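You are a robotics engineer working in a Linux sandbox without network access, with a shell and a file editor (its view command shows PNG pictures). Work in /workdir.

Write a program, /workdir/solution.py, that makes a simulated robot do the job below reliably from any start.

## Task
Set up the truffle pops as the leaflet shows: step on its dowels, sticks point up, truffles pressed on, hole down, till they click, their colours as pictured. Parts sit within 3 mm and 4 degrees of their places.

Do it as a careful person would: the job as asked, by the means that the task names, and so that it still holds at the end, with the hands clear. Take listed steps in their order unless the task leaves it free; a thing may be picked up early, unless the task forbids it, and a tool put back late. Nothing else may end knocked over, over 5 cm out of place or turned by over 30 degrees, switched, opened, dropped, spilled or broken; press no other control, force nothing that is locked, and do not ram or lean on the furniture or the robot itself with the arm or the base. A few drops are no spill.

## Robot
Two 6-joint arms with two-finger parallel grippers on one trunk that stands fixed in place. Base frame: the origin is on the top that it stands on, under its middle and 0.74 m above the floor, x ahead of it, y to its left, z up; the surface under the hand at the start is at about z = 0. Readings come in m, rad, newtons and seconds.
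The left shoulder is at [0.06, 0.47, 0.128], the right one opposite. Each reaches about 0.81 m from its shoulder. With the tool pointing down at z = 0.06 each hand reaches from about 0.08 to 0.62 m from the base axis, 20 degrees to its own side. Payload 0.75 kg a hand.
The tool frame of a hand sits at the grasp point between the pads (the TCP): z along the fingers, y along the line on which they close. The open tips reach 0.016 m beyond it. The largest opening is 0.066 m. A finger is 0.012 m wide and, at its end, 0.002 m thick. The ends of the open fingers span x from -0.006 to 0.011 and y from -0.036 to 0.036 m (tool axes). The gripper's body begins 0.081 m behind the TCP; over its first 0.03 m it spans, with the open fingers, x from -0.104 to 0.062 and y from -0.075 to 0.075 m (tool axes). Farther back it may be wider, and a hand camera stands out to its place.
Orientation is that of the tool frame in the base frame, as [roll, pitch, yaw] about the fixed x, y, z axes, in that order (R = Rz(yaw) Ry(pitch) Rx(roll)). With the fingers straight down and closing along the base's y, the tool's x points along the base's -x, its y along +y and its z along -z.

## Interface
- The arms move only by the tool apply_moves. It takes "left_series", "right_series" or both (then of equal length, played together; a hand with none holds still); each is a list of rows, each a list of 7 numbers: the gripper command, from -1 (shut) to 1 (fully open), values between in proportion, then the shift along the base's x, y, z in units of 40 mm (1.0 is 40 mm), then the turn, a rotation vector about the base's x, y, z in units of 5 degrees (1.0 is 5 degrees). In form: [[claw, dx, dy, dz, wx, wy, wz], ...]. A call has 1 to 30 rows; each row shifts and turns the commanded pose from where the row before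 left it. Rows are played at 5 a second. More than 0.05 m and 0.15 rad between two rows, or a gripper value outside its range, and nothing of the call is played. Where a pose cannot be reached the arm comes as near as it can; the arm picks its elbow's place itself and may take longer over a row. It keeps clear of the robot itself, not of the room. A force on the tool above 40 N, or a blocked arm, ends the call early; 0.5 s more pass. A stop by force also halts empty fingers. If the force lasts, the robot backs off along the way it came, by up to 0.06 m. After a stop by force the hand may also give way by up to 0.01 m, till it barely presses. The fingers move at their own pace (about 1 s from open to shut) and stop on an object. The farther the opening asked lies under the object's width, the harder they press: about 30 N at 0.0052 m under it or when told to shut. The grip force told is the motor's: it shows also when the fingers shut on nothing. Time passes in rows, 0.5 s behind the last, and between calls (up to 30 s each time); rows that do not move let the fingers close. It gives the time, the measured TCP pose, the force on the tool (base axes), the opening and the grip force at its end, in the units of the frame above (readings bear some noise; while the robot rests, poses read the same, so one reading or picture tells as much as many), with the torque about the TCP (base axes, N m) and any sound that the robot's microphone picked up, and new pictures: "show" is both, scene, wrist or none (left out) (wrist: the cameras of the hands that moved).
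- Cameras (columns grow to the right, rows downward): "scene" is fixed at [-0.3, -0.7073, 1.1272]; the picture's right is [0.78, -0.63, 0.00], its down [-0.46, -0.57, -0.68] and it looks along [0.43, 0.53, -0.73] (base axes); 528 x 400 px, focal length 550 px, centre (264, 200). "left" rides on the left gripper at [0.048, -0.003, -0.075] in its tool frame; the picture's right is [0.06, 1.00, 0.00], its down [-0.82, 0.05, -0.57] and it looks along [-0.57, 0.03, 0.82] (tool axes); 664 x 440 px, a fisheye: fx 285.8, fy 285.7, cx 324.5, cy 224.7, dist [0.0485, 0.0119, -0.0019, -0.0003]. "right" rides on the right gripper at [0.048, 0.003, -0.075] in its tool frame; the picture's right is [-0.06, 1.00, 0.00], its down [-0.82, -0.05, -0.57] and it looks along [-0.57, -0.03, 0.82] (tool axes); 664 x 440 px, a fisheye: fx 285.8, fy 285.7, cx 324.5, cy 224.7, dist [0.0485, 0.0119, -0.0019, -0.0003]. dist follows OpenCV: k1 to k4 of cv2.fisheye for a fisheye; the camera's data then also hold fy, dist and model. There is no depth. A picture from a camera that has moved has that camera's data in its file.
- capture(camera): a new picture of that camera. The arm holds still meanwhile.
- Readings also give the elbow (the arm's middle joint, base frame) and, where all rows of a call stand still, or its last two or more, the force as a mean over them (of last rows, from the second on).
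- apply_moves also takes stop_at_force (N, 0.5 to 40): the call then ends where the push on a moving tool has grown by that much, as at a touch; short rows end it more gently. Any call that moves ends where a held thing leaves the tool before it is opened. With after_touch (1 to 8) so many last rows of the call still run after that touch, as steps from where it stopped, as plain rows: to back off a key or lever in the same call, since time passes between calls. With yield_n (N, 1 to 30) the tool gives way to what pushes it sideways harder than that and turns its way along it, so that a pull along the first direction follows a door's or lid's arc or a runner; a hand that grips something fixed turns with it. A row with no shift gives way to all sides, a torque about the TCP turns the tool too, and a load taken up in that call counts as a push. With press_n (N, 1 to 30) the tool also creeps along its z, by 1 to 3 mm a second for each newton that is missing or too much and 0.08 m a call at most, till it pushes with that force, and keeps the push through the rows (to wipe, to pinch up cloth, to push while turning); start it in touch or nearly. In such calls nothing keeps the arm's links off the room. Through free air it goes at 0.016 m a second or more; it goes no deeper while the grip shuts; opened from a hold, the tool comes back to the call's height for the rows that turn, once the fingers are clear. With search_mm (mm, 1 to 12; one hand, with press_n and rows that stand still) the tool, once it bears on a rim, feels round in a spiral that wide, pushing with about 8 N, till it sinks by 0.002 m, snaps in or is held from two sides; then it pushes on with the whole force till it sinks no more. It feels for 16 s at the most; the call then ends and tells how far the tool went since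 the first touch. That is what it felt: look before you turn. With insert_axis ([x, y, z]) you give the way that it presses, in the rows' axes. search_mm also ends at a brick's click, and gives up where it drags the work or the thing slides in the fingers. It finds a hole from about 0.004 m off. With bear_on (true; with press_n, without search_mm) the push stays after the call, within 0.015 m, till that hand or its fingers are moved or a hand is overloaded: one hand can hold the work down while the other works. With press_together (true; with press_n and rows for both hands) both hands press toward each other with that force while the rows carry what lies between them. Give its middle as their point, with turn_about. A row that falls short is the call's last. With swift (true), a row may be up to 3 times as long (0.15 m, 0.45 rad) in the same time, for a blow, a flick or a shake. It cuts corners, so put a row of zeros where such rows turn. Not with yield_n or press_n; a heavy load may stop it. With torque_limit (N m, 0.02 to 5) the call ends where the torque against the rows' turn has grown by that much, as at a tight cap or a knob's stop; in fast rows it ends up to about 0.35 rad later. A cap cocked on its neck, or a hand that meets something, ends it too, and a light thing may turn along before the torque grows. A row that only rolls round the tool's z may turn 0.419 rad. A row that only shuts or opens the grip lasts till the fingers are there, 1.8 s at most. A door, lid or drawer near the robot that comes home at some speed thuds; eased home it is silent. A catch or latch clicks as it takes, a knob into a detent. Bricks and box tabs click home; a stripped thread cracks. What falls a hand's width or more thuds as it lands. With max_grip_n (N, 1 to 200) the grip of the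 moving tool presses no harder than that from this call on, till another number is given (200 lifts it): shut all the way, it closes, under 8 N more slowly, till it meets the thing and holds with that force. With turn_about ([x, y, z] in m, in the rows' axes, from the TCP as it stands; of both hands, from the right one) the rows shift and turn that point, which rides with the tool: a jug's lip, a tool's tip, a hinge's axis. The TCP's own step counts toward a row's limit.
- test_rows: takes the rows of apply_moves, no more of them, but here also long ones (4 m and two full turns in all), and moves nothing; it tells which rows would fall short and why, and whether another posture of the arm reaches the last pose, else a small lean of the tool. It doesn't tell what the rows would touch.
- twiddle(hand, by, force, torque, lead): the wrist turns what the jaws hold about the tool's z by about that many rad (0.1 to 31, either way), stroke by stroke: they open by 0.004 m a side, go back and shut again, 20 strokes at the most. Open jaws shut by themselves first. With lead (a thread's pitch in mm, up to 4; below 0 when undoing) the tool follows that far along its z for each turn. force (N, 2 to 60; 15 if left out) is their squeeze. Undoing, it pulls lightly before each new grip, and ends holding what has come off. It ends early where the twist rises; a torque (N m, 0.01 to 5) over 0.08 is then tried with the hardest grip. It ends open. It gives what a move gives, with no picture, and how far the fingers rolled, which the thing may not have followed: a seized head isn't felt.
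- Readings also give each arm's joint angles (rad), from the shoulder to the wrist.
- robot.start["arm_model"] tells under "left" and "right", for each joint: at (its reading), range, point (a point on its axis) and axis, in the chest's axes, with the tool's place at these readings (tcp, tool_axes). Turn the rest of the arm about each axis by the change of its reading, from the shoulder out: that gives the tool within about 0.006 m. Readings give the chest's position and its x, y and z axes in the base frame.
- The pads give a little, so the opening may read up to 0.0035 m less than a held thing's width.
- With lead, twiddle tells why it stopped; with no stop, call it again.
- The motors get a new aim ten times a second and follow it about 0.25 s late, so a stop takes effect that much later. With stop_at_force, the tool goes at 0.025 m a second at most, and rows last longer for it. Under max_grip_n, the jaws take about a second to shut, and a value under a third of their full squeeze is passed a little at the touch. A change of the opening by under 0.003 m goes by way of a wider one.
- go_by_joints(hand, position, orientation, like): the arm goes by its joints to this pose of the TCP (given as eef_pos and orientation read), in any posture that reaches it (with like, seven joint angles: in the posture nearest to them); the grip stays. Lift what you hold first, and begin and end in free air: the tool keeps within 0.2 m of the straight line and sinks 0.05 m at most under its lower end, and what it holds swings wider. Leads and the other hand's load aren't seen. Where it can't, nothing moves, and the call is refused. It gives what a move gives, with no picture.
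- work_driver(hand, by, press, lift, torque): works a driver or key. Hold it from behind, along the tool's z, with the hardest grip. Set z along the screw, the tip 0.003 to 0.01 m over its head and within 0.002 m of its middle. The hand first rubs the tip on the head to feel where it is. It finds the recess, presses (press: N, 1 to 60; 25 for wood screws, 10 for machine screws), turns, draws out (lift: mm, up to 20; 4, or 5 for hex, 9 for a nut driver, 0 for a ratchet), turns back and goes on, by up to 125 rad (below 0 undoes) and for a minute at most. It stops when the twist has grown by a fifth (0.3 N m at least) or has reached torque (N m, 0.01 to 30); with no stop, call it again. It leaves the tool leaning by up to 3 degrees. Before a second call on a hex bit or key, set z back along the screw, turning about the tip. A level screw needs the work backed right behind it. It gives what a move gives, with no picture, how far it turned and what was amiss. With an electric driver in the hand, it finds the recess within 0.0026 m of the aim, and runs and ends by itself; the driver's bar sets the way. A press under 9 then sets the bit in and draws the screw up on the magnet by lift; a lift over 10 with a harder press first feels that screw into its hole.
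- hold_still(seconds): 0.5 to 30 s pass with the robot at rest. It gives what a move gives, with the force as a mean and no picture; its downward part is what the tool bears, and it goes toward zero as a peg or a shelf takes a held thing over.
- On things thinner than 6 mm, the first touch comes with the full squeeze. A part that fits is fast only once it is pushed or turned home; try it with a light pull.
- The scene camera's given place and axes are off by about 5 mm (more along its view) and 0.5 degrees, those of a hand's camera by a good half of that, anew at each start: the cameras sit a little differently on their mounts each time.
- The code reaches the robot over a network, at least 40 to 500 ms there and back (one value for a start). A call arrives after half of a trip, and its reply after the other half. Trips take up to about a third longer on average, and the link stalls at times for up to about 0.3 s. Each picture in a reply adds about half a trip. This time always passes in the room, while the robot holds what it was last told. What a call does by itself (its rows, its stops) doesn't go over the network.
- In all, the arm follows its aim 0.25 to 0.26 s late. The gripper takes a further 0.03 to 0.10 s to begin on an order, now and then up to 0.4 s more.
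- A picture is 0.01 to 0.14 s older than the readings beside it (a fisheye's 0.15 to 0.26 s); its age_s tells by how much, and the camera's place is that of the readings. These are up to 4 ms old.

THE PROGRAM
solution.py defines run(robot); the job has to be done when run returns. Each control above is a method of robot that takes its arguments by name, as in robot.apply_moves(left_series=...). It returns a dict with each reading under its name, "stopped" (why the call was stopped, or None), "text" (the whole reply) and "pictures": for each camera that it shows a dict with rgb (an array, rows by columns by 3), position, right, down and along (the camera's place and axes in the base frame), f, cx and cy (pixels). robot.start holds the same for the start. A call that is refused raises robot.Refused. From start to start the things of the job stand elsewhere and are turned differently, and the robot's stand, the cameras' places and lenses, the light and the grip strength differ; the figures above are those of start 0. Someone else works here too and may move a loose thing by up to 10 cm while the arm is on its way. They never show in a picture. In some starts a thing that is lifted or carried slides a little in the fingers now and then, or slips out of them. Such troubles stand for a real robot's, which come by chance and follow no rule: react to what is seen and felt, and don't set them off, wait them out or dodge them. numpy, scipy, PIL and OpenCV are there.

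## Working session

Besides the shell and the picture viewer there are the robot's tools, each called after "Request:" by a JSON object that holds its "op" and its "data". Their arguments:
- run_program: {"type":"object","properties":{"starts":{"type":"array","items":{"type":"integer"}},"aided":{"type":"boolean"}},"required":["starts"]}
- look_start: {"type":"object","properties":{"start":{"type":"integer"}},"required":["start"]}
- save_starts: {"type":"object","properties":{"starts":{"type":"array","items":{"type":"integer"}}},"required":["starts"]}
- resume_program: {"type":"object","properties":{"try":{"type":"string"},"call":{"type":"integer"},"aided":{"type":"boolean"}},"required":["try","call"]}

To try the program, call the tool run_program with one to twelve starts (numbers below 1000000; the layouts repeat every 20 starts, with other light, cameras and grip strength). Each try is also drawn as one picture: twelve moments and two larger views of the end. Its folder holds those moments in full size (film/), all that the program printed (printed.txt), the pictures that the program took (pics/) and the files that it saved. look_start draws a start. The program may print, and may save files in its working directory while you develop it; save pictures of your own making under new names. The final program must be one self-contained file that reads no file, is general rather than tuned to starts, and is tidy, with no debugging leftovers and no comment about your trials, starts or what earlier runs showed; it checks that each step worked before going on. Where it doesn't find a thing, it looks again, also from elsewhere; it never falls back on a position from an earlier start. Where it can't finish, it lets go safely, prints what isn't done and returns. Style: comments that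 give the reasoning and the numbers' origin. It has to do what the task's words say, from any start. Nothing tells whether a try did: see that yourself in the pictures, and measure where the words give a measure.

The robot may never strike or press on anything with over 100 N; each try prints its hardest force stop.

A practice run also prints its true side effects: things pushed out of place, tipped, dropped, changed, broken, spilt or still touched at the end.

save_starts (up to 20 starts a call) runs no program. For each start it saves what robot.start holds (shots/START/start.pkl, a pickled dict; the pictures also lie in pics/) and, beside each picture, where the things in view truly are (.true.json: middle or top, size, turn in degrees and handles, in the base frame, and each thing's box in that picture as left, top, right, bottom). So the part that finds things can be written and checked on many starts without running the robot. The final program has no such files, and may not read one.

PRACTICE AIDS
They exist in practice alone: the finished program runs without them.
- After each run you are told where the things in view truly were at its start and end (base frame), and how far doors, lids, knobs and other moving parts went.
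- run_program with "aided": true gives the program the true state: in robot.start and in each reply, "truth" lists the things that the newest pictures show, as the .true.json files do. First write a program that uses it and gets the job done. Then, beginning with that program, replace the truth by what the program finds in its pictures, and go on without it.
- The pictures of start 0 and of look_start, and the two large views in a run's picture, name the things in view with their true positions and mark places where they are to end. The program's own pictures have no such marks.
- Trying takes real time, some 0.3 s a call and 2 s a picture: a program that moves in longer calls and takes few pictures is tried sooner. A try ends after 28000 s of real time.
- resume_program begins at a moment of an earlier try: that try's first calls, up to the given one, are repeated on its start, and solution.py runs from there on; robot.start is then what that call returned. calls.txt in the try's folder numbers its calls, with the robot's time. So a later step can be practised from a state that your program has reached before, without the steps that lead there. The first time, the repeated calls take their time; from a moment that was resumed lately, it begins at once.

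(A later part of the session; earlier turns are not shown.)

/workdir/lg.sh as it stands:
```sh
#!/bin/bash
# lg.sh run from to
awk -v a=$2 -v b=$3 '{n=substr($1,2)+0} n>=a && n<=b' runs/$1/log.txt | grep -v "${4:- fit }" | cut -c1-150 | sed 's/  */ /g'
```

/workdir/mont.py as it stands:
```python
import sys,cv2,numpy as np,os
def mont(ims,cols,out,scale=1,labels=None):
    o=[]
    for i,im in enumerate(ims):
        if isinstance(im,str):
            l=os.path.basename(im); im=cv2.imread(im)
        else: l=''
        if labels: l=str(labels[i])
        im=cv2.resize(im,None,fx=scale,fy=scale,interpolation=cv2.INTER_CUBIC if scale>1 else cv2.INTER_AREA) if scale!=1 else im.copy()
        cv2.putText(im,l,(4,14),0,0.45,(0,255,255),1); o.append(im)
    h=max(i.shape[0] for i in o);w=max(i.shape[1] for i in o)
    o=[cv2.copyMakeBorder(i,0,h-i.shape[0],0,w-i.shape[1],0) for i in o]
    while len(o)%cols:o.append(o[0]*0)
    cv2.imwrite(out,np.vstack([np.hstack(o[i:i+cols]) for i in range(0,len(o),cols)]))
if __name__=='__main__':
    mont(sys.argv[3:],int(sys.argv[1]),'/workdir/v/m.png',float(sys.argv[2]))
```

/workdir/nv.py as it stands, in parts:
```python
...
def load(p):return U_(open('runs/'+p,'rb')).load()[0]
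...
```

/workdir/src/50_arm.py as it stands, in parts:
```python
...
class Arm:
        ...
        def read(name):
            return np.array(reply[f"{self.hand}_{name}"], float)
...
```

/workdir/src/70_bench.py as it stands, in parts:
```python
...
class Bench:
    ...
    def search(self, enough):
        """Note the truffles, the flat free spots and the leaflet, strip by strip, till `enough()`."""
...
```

View /workdir/v/m.png

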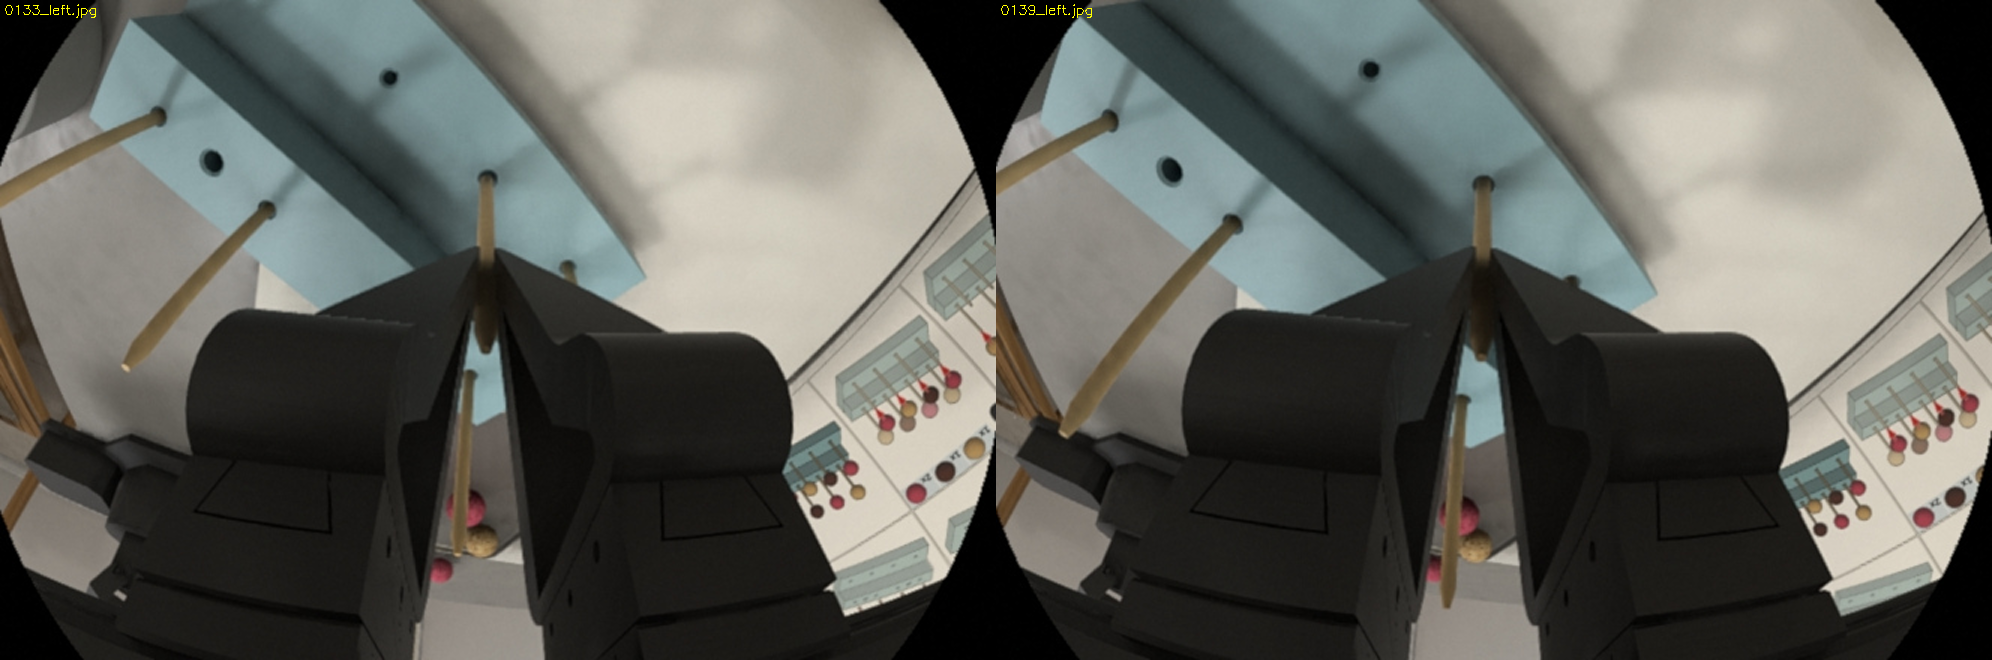

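```bash
cd /workdir && cat > t1.py <<'E'
import re,glob,sys,numpy as np
np.set_printoptions(precision=1,suppress=True)
f=lambda s:np.array(s.split(),float)
for run in sorted(glob.glob(f'runs/{sys.argv[1]}_*')):
    log=open(run+'/log.txt').read();R=[]
    for b in log.split('STICK ')[1:]:
        b=b.split('TRUFFLE')[0]
        try:
            le=re.search(r'leans \[(.*?)\] TRUE d\[(.*?)\]',b);ov=re.findall(r'over \[(.*?)\].*?TRUE d\[(.*?)\]',b);pt=re.search(r'point.*?TRUE d\[(.*?)\]',b)
            mv=re.search(r'load moved \[(.*?)\] \[(.*?)\]',b.split('settle')[0])
            R.append([f(le[1])[1],f(le[2])[2],*(f(mv[1])[[0,2]] if mv else (0,0)),f(ov[0][1])[2],f(ov[1][0])[2],f(pt[1])[2]])
        except Exception:pass
    if R:print(run[-7:],len(R),'lean,zpick,movx,movz,zover,height,zpoint',np.mean(R,0),np.std(R,0),'missed',log.count('MISSED stick'),log.count('MISSED tru'),'loose',log.count('LOOSE'),'skin',log.count(' skin '),'lay',log.count('LAY'))
E
python3 t1.py 015; python3 t1.py 013; grep -l holder shots/*/pics/*.true.json | head -2 | xargs -I{} python3 -c "
import json;print([t for t in json.load(open('{}'))['things'] if 'holder' in t['name'] or 'tray' in t['name']])"; grep SETBACK runs/015_start2[34689]/log.txt | cut -c15-120 | uniq -f2
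```

```text
start23 8 lean,zpick,movx,movz,zover,height,zpoint [-0.1 -0.1  0.5  0.1 -1.1  0.7 -0.6] [0.4 0.3 0.6 0.2 1.  0.6 0.5] missed 0 0 loose 0 skin 0 lay 4
start24 8 lean,zpick,movx,movz,zover,height,zpoint [ 0.1 -0.2  0.7  0.1 -1.4  1.  -0.4] [0.5 0.2 0.7 0.2 0.7 1.  0.4] missed 0 0 loose 1 skin 2 lay 5
start25 8 lean,zpick,movx,movz,zover,height,zpoint [ 0.1 -1.1  1.2  0.1 -1.5  2.8 -0.2] [0.3 0.6 0.8 0.3 1.3 3.  0.4] missed 3 0 loose 0 skin 0 lay 12
start26 8 lean,zpick,movx,movz,zover,height,zpoint [-0.1 -0.2  1.   0.1 -1.4  0.8 -0.3] [0.7 0.2 0.8 0.2 0.4 1.  0.4] missed 0 0 loose 1 skin 1 lay 2
start27 11 lean,zpick,movx,movz,zover,height,zpoint [ 0.7 -0.3  2.2 -0.1  0.3 -0.2  0.1] [0.8 0.4 0.5 0.2 0.5 0.6 0.3] missed 0 0 loose 0 skin 1 lay 0
start28 8 lean,zpick,movx,movz,zover,height,zpoint [-0.1  0.1  0.9  0.1 -0.8  0.9  0.7] [0.3 0.3 0.8 0.2 1.3 1.5 0.3] missed 0 0 loose 0 skin 0 lay 5
start29 8 lean,zpick,movx,movz,zover,height,zpoint [ 0.  -1.2  0.8 -0.3 -1.5  2.2  0.4] [0.2 0.4 0.8 0.7 1.3 2.3 0.4] missed 1 0 loose 0 skin 6 lay 5
start31 8 lean,zpick,movx,movz,zover,height,zpoint [ 0.3 -0.5  1.1 -0.1 -1.1  1.  -0.2] [0.3 0.2 0.8 0.7 0.9 0.8 0.5] missed 0 0 loose 0 skin 2 lay 1
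start32 8 lean,zpick,movx,movz,zover,height,zpoint [ 0.1 -0.9  1.4 -0.1 -0.6  0.9  0.5] [0.8 0.3 1.  1.  1.2 1.5 0.5] missed 0 0 loose 1 skin 0 lay 0
start33 7 lean,zpick,movx,movz,zover,height,zpoint [ 0.  -1.2  0.7  0.1 -1.2  0.9  0.5] [0.2 0.2 0.8 0.2 0.7 1.3 0.7] missed 0 0 loose 0 skin 0 lay 0
start36 8 lean,zpick,movx,movz,zover,height,zpoint [ 0.1 -0.9  1.1 -0.3 -0.5  2.2 -0.2] [0.3 0.3 0.7 0.7 1.2 4.  0.7] missed 1 0 loose 0 skin 7 lay 3
_start0 8 lean,zpick,movx,movz,zover,height,zpoint [-0.1 -0.8  1.4 -0.2 -1.   0.9  0.9] [0.3 0.3 0.6 0.7 0.8 0.4 0.8] missed 0 0 loose 0 skin 0 lay 0
_start1 8 lean,zpick,movx,movz,zover,height,zpoint [-0.2  0.2  1.4  0.4 -3.1  3.5 -1.8] [0.6 0.3 0.8 1.  0.9 4.8 0.9] missed 2 0 loose 0 skin 0 lay 4
start10 8 lean,zpick,movx,movz,zover,height,zpoint [ 0.1 -0.9  1.9  0.2 -2.1  0.3 -1.1] [0.5 0.4 0.3 0.7 0.4 0.5 0.5] missed 0 0 loose 0 skin 0 lay 2
start14 8 lean,zpick,movx,movz,zover,height,zpoint [-0.3 -0.9  1.2  0.2 -1.9  2.2 -0.3] [0.8 0.4 1.  0.6 0.7 2.9 0.5] missed 1 0 loose 0 skin 0 lay 1
_start2 8 lean,zpick,movx,movz,zover,height,zpoint [ 0.2 -0.9  1.6  0.   0.1  1.9  1.3] [0.3 0.3 0.8 0.  1.1 3.3 0.5] missed 1 2 loose 0 skin 0 lay 4
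_start3 8 lean,zpick,movx,movz,zover,height,zpoint [-0.  -0.1  1.1  0.1 -2.1  1.2 -0.6] [0.3 0.3 0.7 0.3 1.2 1.  0.6] missed 0 0 loose 0 skin 0 lay 16
_start7 10 lean,zpick,movx,movz,zover,height,zpoint [ 0.6 -0.5  2.   0.  -0.9  3.8 -0.5] [0.8 0.4 0.5 0.2 0.8 6.7 0.5] missed 8 0 loose 0 skin 0 lay 1
_start9 8 lean,zpick,movx,movz,zover,height,zpoint [ 0.1 -1.4  1.4 -0.2 -2.3  3.7  0. ] [0.3 0.5 0.6 0.9 1.3 4.4 0.6] missed 2 1 loose 0 skin 0 lay 5
23/log.txt:[289 709] SETBACK the cocoa truffle isn't where it was
24/log.txt:[446 1208] SETBACK the right arm fell short
26/log.txt:[27 89] SETBACK the stand isn't to be seen
26/log.txt:[248 662] SETBACK the right hand has no proper hold of the truffle
28/log.txt:[86 194] SETBACK the stick doesn't go right down
28/log.txt:[217 490] SETBACK the left hand missed the truffle
28/log.txt:[227 512] SETBACK the cocoa truffle isn't where it was
28/log.txt:[497 1183] SETBACK no cocoa truffle is to be seen
29/log.txt:[21 78] SETBACK no hand can bring the step to the stand
29/log.txt:[159 377] SETBACK the stick doesn't go right down
29/log.txt:[500 1230] SETBACK the raspberry truffle isn't where it was
```

```bash
cd /workdir && ./lg.sh 015_start28 208 228; grep -h -B4 "SETBACK" runs/015_start2[34]/log.txt | grep -v " fit " | sed 's/  */ /g' | cut -c1-200;  ./lg.sh 015_start26 238 248; ./lg.sh 015_start26 10 27 xxx;  ./lg.sh 015_start29 496 500; python3 mont.py 3 1 runs/015_start28/im/021[0-7]*.jpg
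```

```text
[208 469] over [-0.6 0. 8.2] [0.7 1.1 0. ] [-0.5 -0.1 3.5] TRUE d[ 8.2 -1. -0.7] z0.156 yaw39.0 tilt0
[209 471] >> heard: snap
[209 471] over [-2.2 1.3 0.7] [0.7 0.4 0.4] [-0.8 -1.7 7.9] TRUE d[ 7.7 -0.8 -0.2] z0.149 yaw39.0 tilt1
[212 476] POP 3 TRUE d[ 6.4 -1. 0.2] z0.149 yaw39.0 tilt2
[212 476] merit 14.3
[213 482] ball [ 315.5 -115.9 31.7] 0.202 1.0 dark 1.04 tilt 0 TRUE d[ 6.5 -2.1 -1.7] z0.03 yaw36.0 tilt6
[213 482] merit -6.4
[213 482] TRUFFLE left cocoa -> 2 lean 28
[214 485] ball [ 315.5 -116.2 32. ] 0.133 1.0 dark 1.01 tilt 0 TRUE d[ 6.5 -1.8 -2. ] z0.03 yaw36.0 tilt6
[215 487] ball [ 315.7 -116.2 31.5] 0.098 1.0 dark 0.89 tilt 0 TRUE d[ 6.3 -1.8 -1.5] z0.03 yaw36.0 tilt6
[216 488] ball [ 315.2 -115.6 31.7] 0.094 1.0 dark 0.88 tilt 0 TRUE d[ 6.8 -2.4 -1.7] z0.03 yaw36.0 tilt7
[217 490] grip truffle tries 1 miss [ 1.7 -0.2 1.3] opening 0.0027
[217 490] SETBACK the left hand missed the truffle
[224 503] merit -5.1
[227 512] SETBACK the cocoa truffle isn't where it was
[285 698] merit -4.7
[288 707] ball [ 430.1 -218. 32.3] 0.176 1.0 dark 1.0 tilt 0 TRUE d[ 1.9 1. -3.3] z0.029 yaw52.0 tilt0
[288 707] merit -4.7
[288 707] TRUFFLE right cocoa -> 5 lean 5
[289 709] SETBACK the cocoa truffle isn't where it was
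--
[235 612] merit 29.9
[238 623] ball [ 200.6 -167.7 28.6] 0.183 1.0 dark 1.03 tilt 0 TRUE d[ 0.4 -0.3 0.4] z0.029 yaw3.0 tilt0
[238 623] merit 29.5
[238 623] TRUFFLE right cocoa -> 2 lean 5
[239 627] SETBACK the cocoa truffle isn't where it was
--
[318 860] over [-0.4 0.3 0.3] [ 0.2 -0.2 0. ] [1.2 3.3 5.9] TRUE d[ 1.8 -0.1 -0.8] z0.121 yaw57.0 tilt1
[321 866] POP 4 TRUE d[ 0.1 -4.1 -0.6] z0.121 yaw56.0 tilt2
[323 871] merit 23.7
[325 877] SETBACK the cocoa truffle isn't where it was
--
[442 1201] ball [ 329.4 -184.1 34. ] 0.094 0.96 dark 0.88 tilt 132 TRUE d[-0.4 -0.9 -1. ] z0.033 yaw-165.0 tilt127
[443 1203] grip truffle tries 1 miss [ 0.7 0.2 -0.1] opening 0.0297
[443 1203] ball [ 329.1 -184. 34.3] 0.094 0.83 dark 0.87 tilt 132 TRUE d[-0.1 -1. -1.3] z0.033 yaw-164.0 tilt127
[446 1208] >> right hand out of reach, approached as far as the arm can: row 4 (row 4: joint 5 at its end (1 is at the shoulder); short by 0.024 m and 0.017 rad)
[446 1208] SETBACK the right arm fell short
[449 1212] >> right hand out of reach, approached as far as the arm can: row 2 (row 2: joint 5 at its end (1 is at the shoulder); short by 0.004 m and 0.017 rad)
[449 1212] SETBACK the right arm fell short
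[452 1215] >> right hand out of reach, approached as far as the arm can: row 2 (row 2: joint 5 at its end (1 is at the shoulder); short by 0.007 m and 0.0 rad)
[452 1215] SETBACK the right arm fell short
--
[496 1334] ball [ 336.9 -199. 34.1] 0.095 1.0 dark 0.9 tilt 62 TRUE d[ 0.1 -1. -0.1] z0.034 yaw155.0 tilt62
[497 1336] grip truffle tries 1 miss [-0.1 -0.2 -0.2] opening 0.0304
[497 1336] ball [ 336.9 -198.1 34.2] 0.094 0.83 dark 0.93 tilt 62 TRUE d[-0.9 -0.9 -0.2] z0.034 yaw155.0 tilt61
[500 1342] >> right hand out of reach, approached as far as the arm can: row 4 (row 4: joint 5 at its end (1 is at the shoulder); short by 0.012 m and 0.0 rad)
[500 1342] SETBACK the right arm fell short
[239 643] settle [-0.2 0.8 -1.4]
[240 646] skin 0.23 True
[240 646] load moved [-8.1 -0.3 11.8] [-0. 0. -0.]
[240 646] settle [-5.2 -7.4 12.9]
[241 648] load moved [-1.8 0.4 2.6] [-0. -0. 0.]
[241 648] settle [-0.2 -2.6 4. ]
[242 651] settle [ 0.9 -0.6 -0.4]
[243 653] settle [ 1.1 -0.3 0.8]
[244 655] load moved [-3. 0.1 4.3] [-0. -0. -0.]
[244 655] over [-2.8 -0.6 11.6] [ 0.2 0.1 -0.1] [0.1 0.9 3.2] TRUE d[ 9.5 8.9 -20.3] z0.142 yaw18.0 tilt2
[245 657] load moved [-2. 0.1 3.3] [-0. -0. -0.]
[245 657] over [-4.4 0.3 0.3] [-0.1 0.3 0.1] [0.6 0.1 2.8] TRUE d[ 11.3 9.6 -23.9] z0.127 yaw18.0 tilt2
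[247 660] LOOSE
[248 662] SETBACK the right hand has no proper hold of the truffle
[11 34] fit r stand e686 h3 s1.4 [-0.3 -0.6 0.9] [2.1 0.9 1. ]
[11 34] fit r stand e687 h0 s1.5 [0.2 0.7 0.9] [-2.2 -1. 1. ]
[11 34] fit r stand e687 h3 s1.8 [-20.3 -0.6 0.9] [2.2 0.9 1. ]
[11 34] fit r stand e686 h0 s1.8 [20.1 0.7 0.9] [-2.3 -1.1 1. ]
[11 34] fit r stand e686 h3 s2.3 [19.7 -0.6 0.9] [2.1 0.8 1. ]
[11 34] fit r stand e686 h0 s2.3 [-19.7 0.6 0.9] [-2.2 -0.9 1. ]
[11 34] fit r stand e357 h2 s1.6 [ 8.7 0.5 -0.9] [1.5 1.2 1. ]
[11 34] fit r stand e687 h0 s3.3 [45. 0.7 0.9] [-2.3 -1.2 1. ]
[11 34] fit r stand e385 h3 s1.3 [-9.4 -1.5 1.5] [1.7 1.1 1.1]
[11 34] fit r stand e686 h0 s3.9 [-44.6 0.6 0.9] [-2.1 -0.7 1.1]
[11 34] fit r stand e686 h3 s1.4 [-0.3 -0.6 0.9] [2.1 0.9 1. ]
[13 39] fit r stand e686 h3 s1.3 [ 0. -0.4 1.1] [1.8 0.8 1.1]
[13 39] fit r stand e686 h0 s1.4 [-0.2 0.5 1.1] [-2. -1. 1.1]
[13 39] fit r stand e685 h3 s1.7 [-19.9 -0.4 1.1] [1.8 0.9 1.1]
[13 39] fit r stand e686 h0 s1.7 [19.7 0.5 1.1] [-2. -1.1 1.1]
[13 39] fit r stand e686 h3 s2.2 [20. -0.4 1.1] [1.8 0.8 1.1]
[13 39] fit r stand e686 h0 s2.3 [-20.1 0.4 1.1] [-1.9 -0.8 1.1]
[13 39] fit r stand e351 h2 s1.4 [ 9. 0.8 -0.5] [1.1 1.1 1.1]
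[13 39] fit r stand e686 h0 s3.2 [44.6 0.5 1.1] [-2.1 -1.2 1. ]
[13 39] fit r stand e376 h3 s1.1 [-9.1 -1.3 1.7] [1.2 1. 1.1]
[13 39] fit r stand e686 h0 s3.9 [-44.9 0.4 1.1] [-1.9 -0.7 1.1]
[13 39] fit r stand e686 h3 s1.3 [ 0. -0.4 1.1] [1.8 0.8 1.1]
[22 72] fit r stand e695 h3 s1.4 [ 0.2 -0.7 1.3] [2. 1. 1.1]
[22 72] fit r stand e694 h0 s1.5 [-0.3 0.7 1.3] [-2.1 -1. 1.1]
[22 72] fit r stand e695 h3 s1.7 [-19.7 -0.7 1.3] [2. 1. 1.1]
[22 72] fit r stand e695 h0 s1.8 [19.6 0.7 1.3] [-2.1 -1.1 1.1]
[22 72] fit r stand e695 h3 s2.3 [20.2 -0.7 1.3] [1.9 0.9 1.1]
[22 72] fit r stand e695 h0 s2.3 [-20.2 0.7 1.3] [-2. -0.9 1.1]
[22 72] fit r stand e362 h2 s1.6 [ 9.2 0.5 -0.5] [1.3 1.2 1.1]
[22 72] fit r stand e695 h0 s3.2 [44.5 0.8 1.3] [-2.2 -1.2 1.1]
[22 72] fit r stand e384 h3 s1.1 [-8.9 -1.6 1.8] [1.3 1.1 1.2]
[22 72] fit r stand e694 h0 s4.0 [-45.1 0.7 1.3] [-2. -0.8 1.1]
[22 72] fit r stand e695 h3 s1.4 [ 0.2 -0.7 1.3] [2. 1. 1.1]
[22 72] tight travel 4.7
[23 76] tight travel 4.8
[27 89] SETBACK the stand isn't to be seen
[496 1217] lies TRUE d[-4.6 0.9 -3.2] z0.033 yaw35.0 tilt0
[496 1217] merit 19.7
[499 1228] ball [ 334.8 -101. 34.4] 0.204 1.0 dark 0.99 tilt 0 TRUE d[-7.8 2. -1.4] z0.033 yaw35.0 tilt0
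[499 1228] merit 18.5
[499 1228] TRUFFLE left raspberry -> 7 lean 28
[500 1230] SETBACK the raspberry truffle isn't where it was
```

View /workdir/v/m.png

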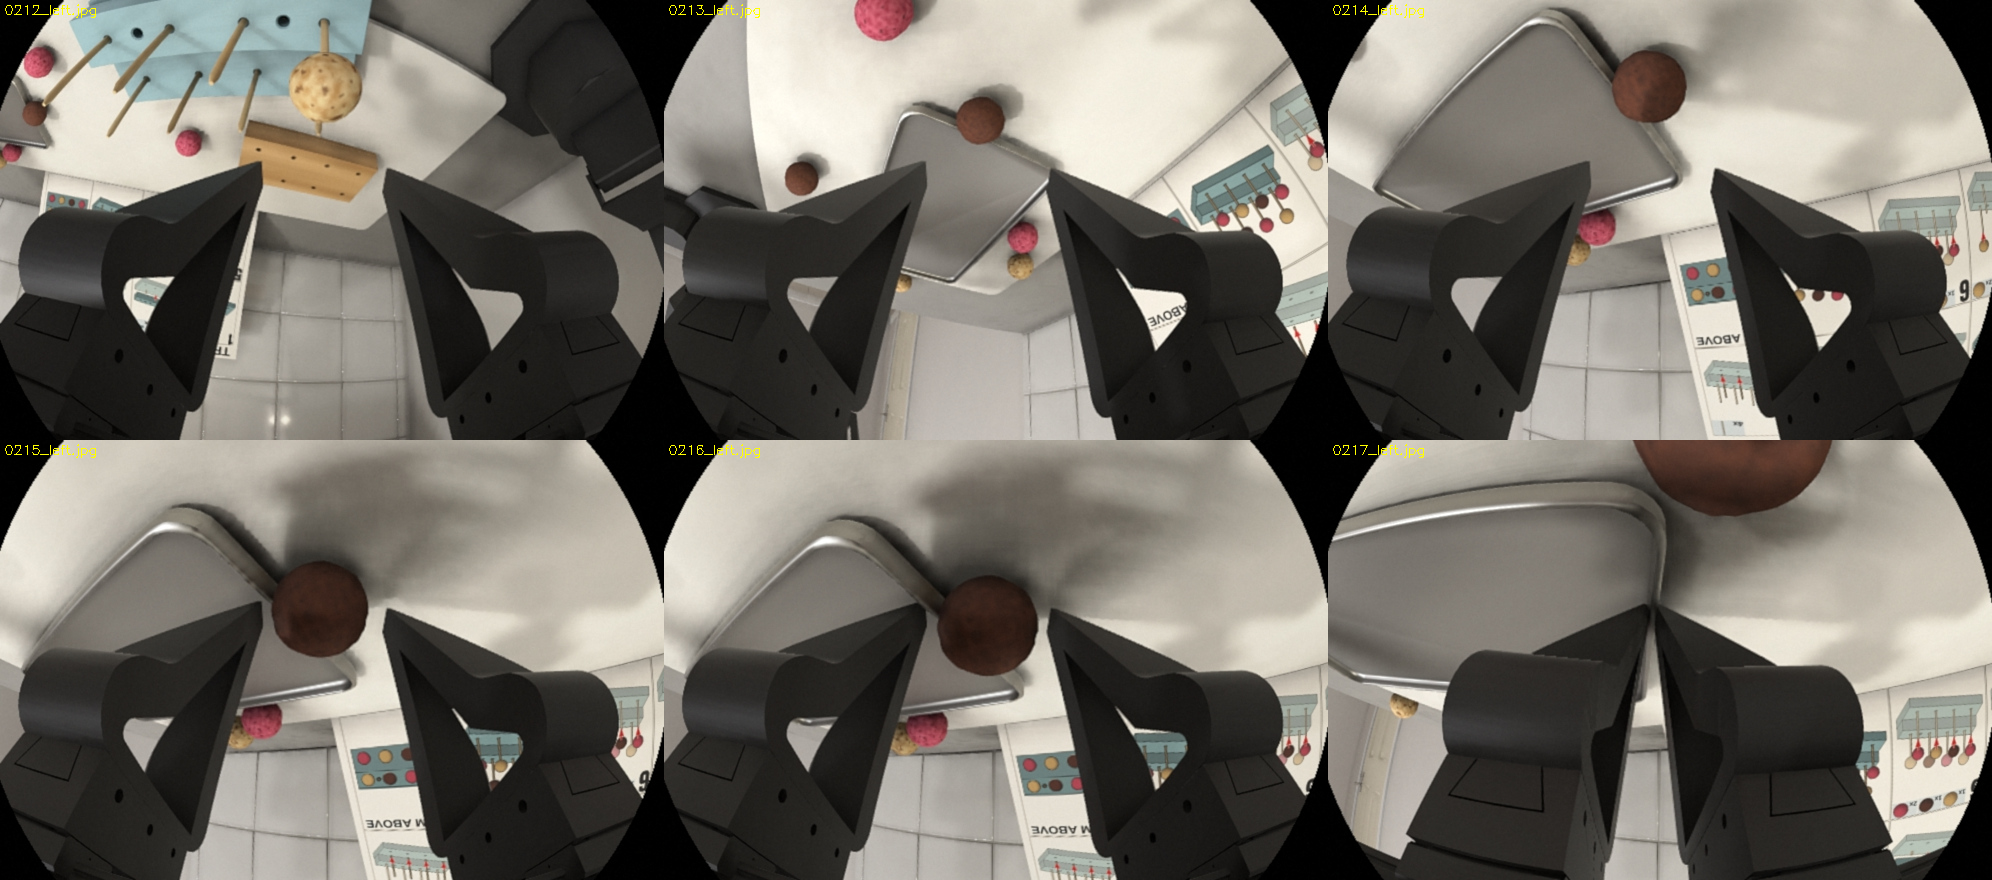

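```bash
cd /workdir && wc -l src/*.py && cat src/10_geom.py src/20_chain.py src/30_view.py
```

```text
   102 src/10_geom.py
    61 src/20_chain.py
   252 src/30_view.py
   306 src/40_shapes.py
   248 src/50_arm.py
    85 src/60_room.py
   298 src/70_bench.py
   144 src/80_handling.py
   514 src/90_job.py
  2010 total
import itertools

import cv2
import numpy as np
from scipy import ndimage
from scipy.spatial import KDTree
from scipy.spatial.transform import Rotation

# ---------------------------------------------------------------------------
# Geometry. Lengths are in m and poses are 4 x 4 matrices.
# ---------------------------------------------------------------------------

DEG = np.pi / 180
X, Y, UP = np.eye(3)
inv, norm = np.linalg.inv, np.linalg.norm


def unit(v):
    return v / (norm(v, axis=-1, keepdims=True) + 1e-12)


def turn(vector):
    """Rotation matrix of a rotation vector."""
    return cv2.Rodrigues(np.asarray(vector, float))[0]


def turn_of(matrix):
    """Rotation vector of a rotation matrix."""
    return Rotation.from_matrix(matrix).as_rotvec()


def turn_between(a, b):
    """The least rotation that takes direction a to direction b."""
    return turn(unit(np.cross(a, b)) * angle(a, b))


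def angle(a, b):
    return np.arctan2(norm(np.cross(a, b), axis=-1), np.sum(a * b, axis=-1))


def pose(point=(0, 0, 0), axes=None):
    result = np.eye(4)
    result[:3, 3] = point
    if axes is not None:
        result[:3, :3] = axes
    return result


def nudge(six):
    """The pose made of a shift and a rotation vector."""
    return pose(six[:3], turn(six[3:]))


def nudge_of(frame):
    return np.r_[frame[:3, 3], turn_of(frame[:3, :3])]


def carry(frame, points):
    return np.asarray(points) @ frame[:3, :3].T + frame[:3, 3]


def raised(frame, height):
    return pose(UP * height) @ frame


def at_height(frame, z):
    return raised(frame, z - frame[2, 3])


def heading(vector):
    return np.arctan2(vector[1], vector[0])


def level(azimuth):
    return np.array([np.cos(azimuth), np.sin(azimuth), 0.0])


def tool_axes(azimuth, lean):
    """Fingers down, then swung by `lean` toward `azimuth`; they close along a level line."""
    return turn(UP * azimuth) @ turn(Y * (np.pi - lean))


def axes_along(z):
    """Axes with this z; their x stands square on Y where it can."""
    x = unit(np.cross(Y if abs(z[1]) < 0.9 else UP, z))
    return np.c_[x, np.cross(z, x), z]


def spun(by):
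    return pose(axes=turn(UP * by))


def grid(*ranges):
    """All combinations of 2 n + 1 values each within +-half, for (half, n) pairs."""
    axes = np.meshgrid(*(np.linspace(-half, half, 2 * n + 1) for half, n in ranges), indexing="ij")
    return np.stack(axes, axis=-1).reshape(-1, len(ranges))


def circle(count):
    angles = np.arange(count) * 2 * np.pi / count
    return np.c_[np.cos(angles), np.sin(angles)]


# ---------------------------------------------------------------------------
# An arm's joints
# ---------------------------------------------------------------------------


class Chain:
    """Waist, shoulder, elbow and a three-joint wrist, with the lengths of the arm model."""

    FLANGE = turn(Y * np.pi / 2)  # the fingers point along the last link

    def __init__(self, model, chest):
        points = np.array(model["point"]) + chest
        self.shoulder = points[1]
        self.upper, self.fore = norm(points[3] - points[1]), norm(points[5] - points[3])
        self.hand = norm(np.add(model["tcp"], chest) - points[5])

    def forward(self, joints):
        """The tool's pose, and its shift and turn for each rad of each joint."""
        axes, point, hinges, places = np.eye(3), self.shoulder, [], []
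        links = (0, self.upper, self.fore, 0, 0, self.hand)
        for value, hinge, link in zip(joints, (UP, Y, Y, X, Y, X), links):
            hinges.append(axes @ hinge)
            places.append(point)
            axes = axes @ turn(hinge * value)
            point = point + axes[:, 0] * link
        jacobian = np.c_[np.cross(hinges, point - np.array(places)), hinges].T
        return pose(point, axes @ self.FLANGE), jacobian

    def to_wrist(self, tool):
        return tool[:3, 3] - self.hand * tool[:3, 2] - self.shoulder

    def joints(self, tool):
        """The joint angles for a pose, elbow up and wrist bent downward."""
        wrist = self.to_wrist(tool)
        cosine = (wrist @ wrist - self.upper ** 2 - self.fore ** 2) / (2 * self.upper * self.fore)
        waist, elbow = heading(wrist), np.arccos(np.clip(cosine, -1, 1))
        lift = -np.arctan2(wrist[2], norm(wrist[:2]))
        lift -= np.arctan2(self.fore * np.sin(elbow), self.upper + self.fore * np.cos(elbow))
        rest = (turn(UP * waist) @ turn(Y * (lift + elbow))).T @ tool[:3, :3] @ self.FLANGE.T
        return np.array([waist, lift, elbow, np.arctan2(rest[1, 0], -rest[2, 0]),
                         np.arccos(np.clip(rest[0, 0], -1, 1)), np.arctan2(rest[0, 1], rest[0, 2])])

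    def swing(self, start, end):
        """Poses some 3 cm apart on the way between two, when each joint turns evenly."""
        first, last = self.joints(start), self.joints(end)
        count = int(np.abs((last - first) / [0.06, 0.06, 0.08, 0.1, 0.1, 0.1]).max()) + 2
        return [self.forward(joints)[0] for joints in np.linspace(first, last, count)]

    def spare(self, tool):
        """How far a pose lies inside the arm's range, in m; a joint's rad counts as 0.1 m.

        A straight elbow or wrist is left out too: there a tiny shift needs a big joint move.
        So are a hand close to its own upper arm and an elbow that swings out sideways past its
        shoulder, where a wall may stand.
        """
        waist, lift, elbow, roll, bend, spin = self.joints(tool)
        stretch = self.upper + self.fore - 0.012 - norm(self.to_wrist(tool))
        outward = self.upper * np.cos(lift) * np.sin(waist) * np.sign(self.shoulder[1])
        return min(stretch, 0.035 - outward, norm(self.to_wrist(tool)[:2]) - 0.14,
                   0.1 * min(2.6 - elbow, 1.7 - abs(roll), bend - 0.3, 2.12 - bend, 2.9 - abs(spin)))

# ---------------------------------------------------------------------------
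# Pictures
# ---------------------------------------------------------------------------


def sample(image, pixels):
    """Bilinear values of an image at (column, row) places."""
    if image.ndim == 3:
        return np.stack([sample(image[..., i], pixels) for i in range(3)], axis=-1)
    pixels = np.asarray(pixels)
    return ndimage.map_coordinates(image, [pixels[..., 1], pixels[..., 0]], order=1, mode="nearest")


class View:
    """One picture with its lens, and the edges and holes found in it."""

    def __init__(self, picture, cast=None):
        self.focal = np.array([picture["f"], picture.get("fy", picture["f"])])
        self.centre = np.array([picture["cx"], picture["cy"]])
        self.dist = picture.get("dist")
        axes = np.c_[picture["right"], picture["down"], picture["along"]]
        self.frame = pose(picture["position"], turn(turn_of(axes)))
        self.raw = np.asarray(picture["rgb"])
        self.size = np.array(self.raw.shape[1::-1])
        self.cast, self.white = self._balance(cast)
        self.rgb = self.raw.astype(np.float32) / np.exp(self.cast)
        self.soft = cv2.GaussianBlur(self.rgb, (0, 0), 1.1)
        self.light = self.soft.mean(axis=2)
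        red, green, blue = np.moveaxis(self.soft, 2, 0)
        # Colour differences are nil on board, tray, counter and their shadows. Being linear in
        # the pixel values, they keep an edge in place however blurred the picture is.
        self.shade = {"blue": (green + blue) / 2 - red, "wood": red - blue, "tan": green - blue,
                      "warm": red - (green + blue) / 2, "dark": -self.light}
        self._found = {}

    def _balance(self, cast):
        """The colour cast, unless known, and the level of white: board, counter and wall are grey."""
        pixels = cv2.blur(self.raw.astype(np.float32), (5, 5))[::4, ::4].reshape(-1, 3) + 1
        pixels = pixels[(pixels.min(axis=1) > 50) & (pixels.max(axis=1) < 250)]
        tint = np.log(pixels / pixels[:, 1:2])
        if cast is None:
            cast = np.zeros(3, np.float32)
            for spread in (0.25, 0.08, 0.08, 0.08):
                grey = np.abs(tint - cast).max(axis=1) < spread
                cast = np.median(tint[grey], axis=0) if grey.any() else cast
        grey = np.abs(tint - cast).max(axis=1) < 0.08
        return cast, np.percentile(pixels[grey if grey.sum() > 500 else slice(None), 1], 85)

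    def _bent(self, theta):
        return 1 + sum(k * theta ** (2 * i + 2) for i, k in enumerate(self.dist))

    def project(self, points):
        """Pixels of points that are given in the camera's frame."""
        points = np.asarray(points, float)
        if self.dist is None:
            return points[..., :2] / np.maximum(points[..., 2:], 1e-6) * self.focal + self.centre
        theta = np.arctan2(norm(points[..., :2], axis=-1), points[..., 2])[..., None]
        theta = np.minimum(theta, 1.5)
        return unit(points[..., :2]) * theta * self._bent(theta) * self.focal + self.centre

    def rays(self, pixels):
        """Unit rays of pixels, in the camera's frame."""
        flat = (np.asarray(pixels, float) - self.centre) / self.focal
        radius = norm(flat, axis=-1, keepdims=True)
        theta = np.arctan(radius)
        if self.dist is not None:
            for _ in range(8):
                theta = radius / self._bent(theta)
        return np.concatenate([unit(flat) * np.sin(theta), np.cos(theta)], axis=-1)

    def pixels(self, points):
        """Pixels of points that are given in the base frame."""
        return self.project(carry(inv(self.frame), points))

    def shows(self, pixels, margin=3):
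        inside = np.all((pixels >= margin) & (pixels < self.size - margin), axis=-1)
        return inside & (norm(pixels - self.centre, axis=-1) < 325 - margin)  # the fisheye's rim

    def tint(self, kind):
        """A colour difference as a share of the brightness."""
        if ("tint", kind) not in self._found:
            self._found["tint", kind] = self.shade[kind] / (self.light + 10)
        return self._found["tint", kind]

    def grey(self, pixels):
        """Whether these pixels lie well inside something pale and colourless, such as the board."""
        if "grey" not in self._found:
            colour = np.maximum(np.abs(self.tint("warm")), np.abs(self.tint("tan")))
            self._found["grey"] = cv2.erode(np.uint8((colour < 0.08) & (self.light > 0.36 * self.white)), np.ones((5, 5)))
        return self.shows(pixels) & (sample(self._found["grey"], pixels) > 0)

    def roughness(self):
        """How fast the brightness changes, as a share of white for each pixel."""
        return np.hypot(*np.gradient(self.light)) / self.white

    def edges(self, kind):
        """Subpixel outline points of one kind of thing: their rays, and the way to its inside."""
        if kind not in self._found:
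            slope = np.dstack([cv2.Sobel(self.shade[kind], -1, 1, 0),
                               cv2.Sobel(self.shade[kind], -1, 0, 1)]) / 8
            steep = np.hypot(slope[..., 0], slope[..., 1])
            rows, columns = np.nonzero(steep > (4.0 if kind == "dark" else 1.8))  # over the grain
            places, inward = np.c_[columns, rows].astype(float), unit(slope[rows, columns])
            before, here, after = (sample(steep, places + k * inward) for k in (-1, 0, 1))
            crest = (here > before) & (here >= after) & self.shows(places, 5)
            shift = 0.5 * (before - after) / np.minimum(before - 2 * here + after, -1e-6)
            places, inward = (places + inward * shift[:, None])[crest], inward[crest]
            inner, outer = places + 3 * inward, places - 4 * inward
            if kind == "dark":
                keep = sample(self.light, inner) < 0.4 * self.white
            else:
                # An edge against something black is a finger's outline, not the thing's. Only
                # truffles are seen against the deep shadow under the hand.
                keep = sample(self.light, outer) > (0.08 if kind == "warm" else 0.25) * self.white
                keep &= sample(self.tint(kind), inner) > 0.12
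                outside = sample(self.tint(kind), outer)
                keep &= np.abs(outside) < 0.09 if kind == "blue" else outside < 0.16
            rays = self.rays(places[keep])
            self._found[kind] = rays, unit(self.rays((places + inward)[keep]) - rays)
        return self._found[kind]

    def holes(self):
        """Rays to the dark spots that have blue all round them."""
        if "holes" not in self._found:
            green = cv2.GaussianBlur(self.rgb[..., 1], (0, 0), 0.7)
            depth = 1 - green / (cv2.morphologyEx(green, cv2.MORPH_CLOSE, np.ones((45, 45))) + 1)
            _, _, boxes, middles = cv2.connectedComponentsWithStats((depth > 0.4).astype(np.uint8))
            spots = []
            for (left, top, width, height, area), middle in zip(boxes[1:], middles[1:]):
                half = np.array([width, height]) / 2
                ring = middle + circle(16) * (half + 4)
                if area < 4 or half.max() > 25 or not self.shows(ring, 1).all():
                    continue
                if sample(self.tint("blue"), ring).min() < 0.1 or sample(depth, ring).max() > 0.3:
                    continue
                if sample(self.tint("blue"), middle + circle(16) * half).min() < -0.05:
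                    continue  # the shaded side of a dowel
                rows, columns = np.mgrid[top - 3:top + height + 3, left - 3:left + width + 3]
                grid = np.c_[columns.ravel(), rows.ravel()]
                darkness = 1 - sample(green, grid) / np.median(sample(green, ring))
                weight = np.clip(darkness - 0.15, 1e-6, 0.25)
                spots.append(weight @ grid / weight.sum())
            self._found["holes"] = self.rays(np.reshape(spots, (-1, 2)))
        return self._found["holes"]


class Fit:
    """The pose of a shape before a camera, refined from a guess against edges and holes.

    `shape(eye)` gives the outline as seen from `eye` in the shape's own frame: a dict from kind
    of edge to line segments, and the middles of its holes. `spread` is the guess's covariance.
    """

    EDGE_WEIGHT = 0.5   # per pixel: neighbouring edge points err alike, so each counts little
    HOLE_WEIGHT = 2.5

    def __init__(self, view, shape, guess, spread, reach):
        self.view, self.guess = view, guess
        prior = inv(spread)
        self.change = np.zeros(6)
        gates = [reach]
        while gates[-1] > 1.5:
            gates.append(max(1.5, gates[-1] * 0.65))
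        for gate in gates + [1.5]:
            misses, weight = self._match(shape, gate)
            for _ in range(2):
                miss = misses(self.change)
                slope = np.stack([misses(self.change + d) - miss for d in np.eye(6) * 1e-6], 1) * 1e6
                trust = (weight * 1.5 / gate) ** 2 / (1 + (miss / (0.4 * gate)) ** 2)
                stiffness = prior + slope.T @ (slope * trust[:, None])
                self.change -= np.linalg.solve(stiffness, prior @ self.change + slope.T @ (trust * miss))
        self.pose = guess @ nudge(self.change)
        self.spread = inv(stiffness)
        self.surprise = float(np.sqrt(self.change @ prior @ self.change))

    def _match(self, shape, gate):
        """Pair what is seen with the shape's nearest parts, up to `gate` pixels away."""
        focal = self.view.focal[0]
        frame = self.guess @ nudge(self.change)
        outlines, holes = shape(inv(frame)[:3, 3])
        lines = []
        for kind, segments in outlines.items():
            if len(segments) == 0:
                continue
            rays, inward = self.view.edges(kind)
            start, end = np.moveaxis(unit(carry(frame, segments)), 1, 0)
            normals = unit(np.cross(start, end))
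            alongside = (rays @ np.cross(normals, start).T > 0.006) & (rays @ np.cross(end, normals).T > 0.006)
            gap = np.where(alongside & (inward @ normals.T > 0.9), np.abs(rays @ normals.T) * focal, np.inf)
            near = gap.min(axis=1) < gate
            lines.append((rays[near], segments, gap.argmin(axis=1)[near]))
        spots = self.view.holes() if len(holes) else np.zeros((0, 3))
        holes = np.reshape(holes, (-1, 3))[:len(spots) and None]
        if len(spots):
            gap = norm(unit(carry(frame, holes))[:, None] - spots, axis=2) * focal
            nearest = gap.argmin(axis=1)
            near = (gap.min(axis=1) < gate + 1) & (gap.argmin(axis=0)[nearest] == np.arange(len(holes)))
            holes, spots = holes[near], spots[nearest[near]]
        self.support = np.concatenate([np.bincount(which, minlength=len(s)) for _, s, which in lines])
        self.edge_count, self.hole_count = int(self.support.sum()), len(holes)

        def misses(change):
            moved = self.guess @ nudge(change)
            parts = []
            for rays, segments, which in lines:
                ends = carry(moved, segments)
                parts.append(np.sum(rays * unit(np.cross(ends[:, 0], ends[:, 1]))[which], axis=1))
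            return np.concatenate(parts + [(unit(carry(moved, holes)) - spots).ravel()]) * focal

        return misses, np.repeat([self.EDGE_WEIGHT, self.HOLE_WEIGHT], [self.edge_count, 3 * len(holes)])


def facing(segments, eye, inside):
    """Order each segment's ends so that the point `inside` lies on its normal's side."""
    segments = np.array(segments, float)
    wrong = np.cross(segments[:, 0] - eye, segments[:, 1] - eye) @ (inside - eye) < 0
    segments[wrong] = segments[wrong, ::-1]
    return segments


def block_bounds(size, top=(0, 0, 0)):
    return np.array([[-0.5, -0.5, -1], [0.5, 0.5, 0]]) * size + top


def block_outline(bounds, eye):
    """The edges of a block between a face that is seen and one that isn't."""
    seen = [eye < bounds[0], eye > bounds[1]]
    segments = []
    for axis, side_b, side_c in itertools.product(range(3), (0, 1), (0, 1)):
        b, c = (axis + 1) % 3, (axis + 2) % 3
        if seen[side_b][b] != seen[side_c][c]:
            ends = bounds.copy()
            ends[:, b], ends[:, c] = bounds[side_b, b], bounds[side_c, c]
            segments.append(ends)
    return facing(segments or [bounds], eye, bounds.mean(axis=0))


def beside(segments, bounds, eye):
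    """Those pieces of the segments that are seen neither behind nor against a block."""
    cuts = [np.linspace(start, end, int(norm(end - start) / 0.02) + 2) for start, end in segments]
    pieces = np.concatenate([np.stack([points[:-1], points[1:]], axis=1) for points in cuts])
    passes = (bounds[:, None] - eye) / (pieces.mean(axis=1) - eye + 1e-9)
    return pieces[passes.min(axis=0).max(axis=1) > passes.max(axis=0).min(axis=1) + 1e-3]


def rod_outline(start, end, radius, eye):
    """The two long edges of a round rod."""
    ends = np.array([start, end])
    side = radius * unit(np.cross(ends[1] - ends[0], eye - ends[0]))
    return facing([ends + side, ends - side], eye, ends.mean(axis=0))
```

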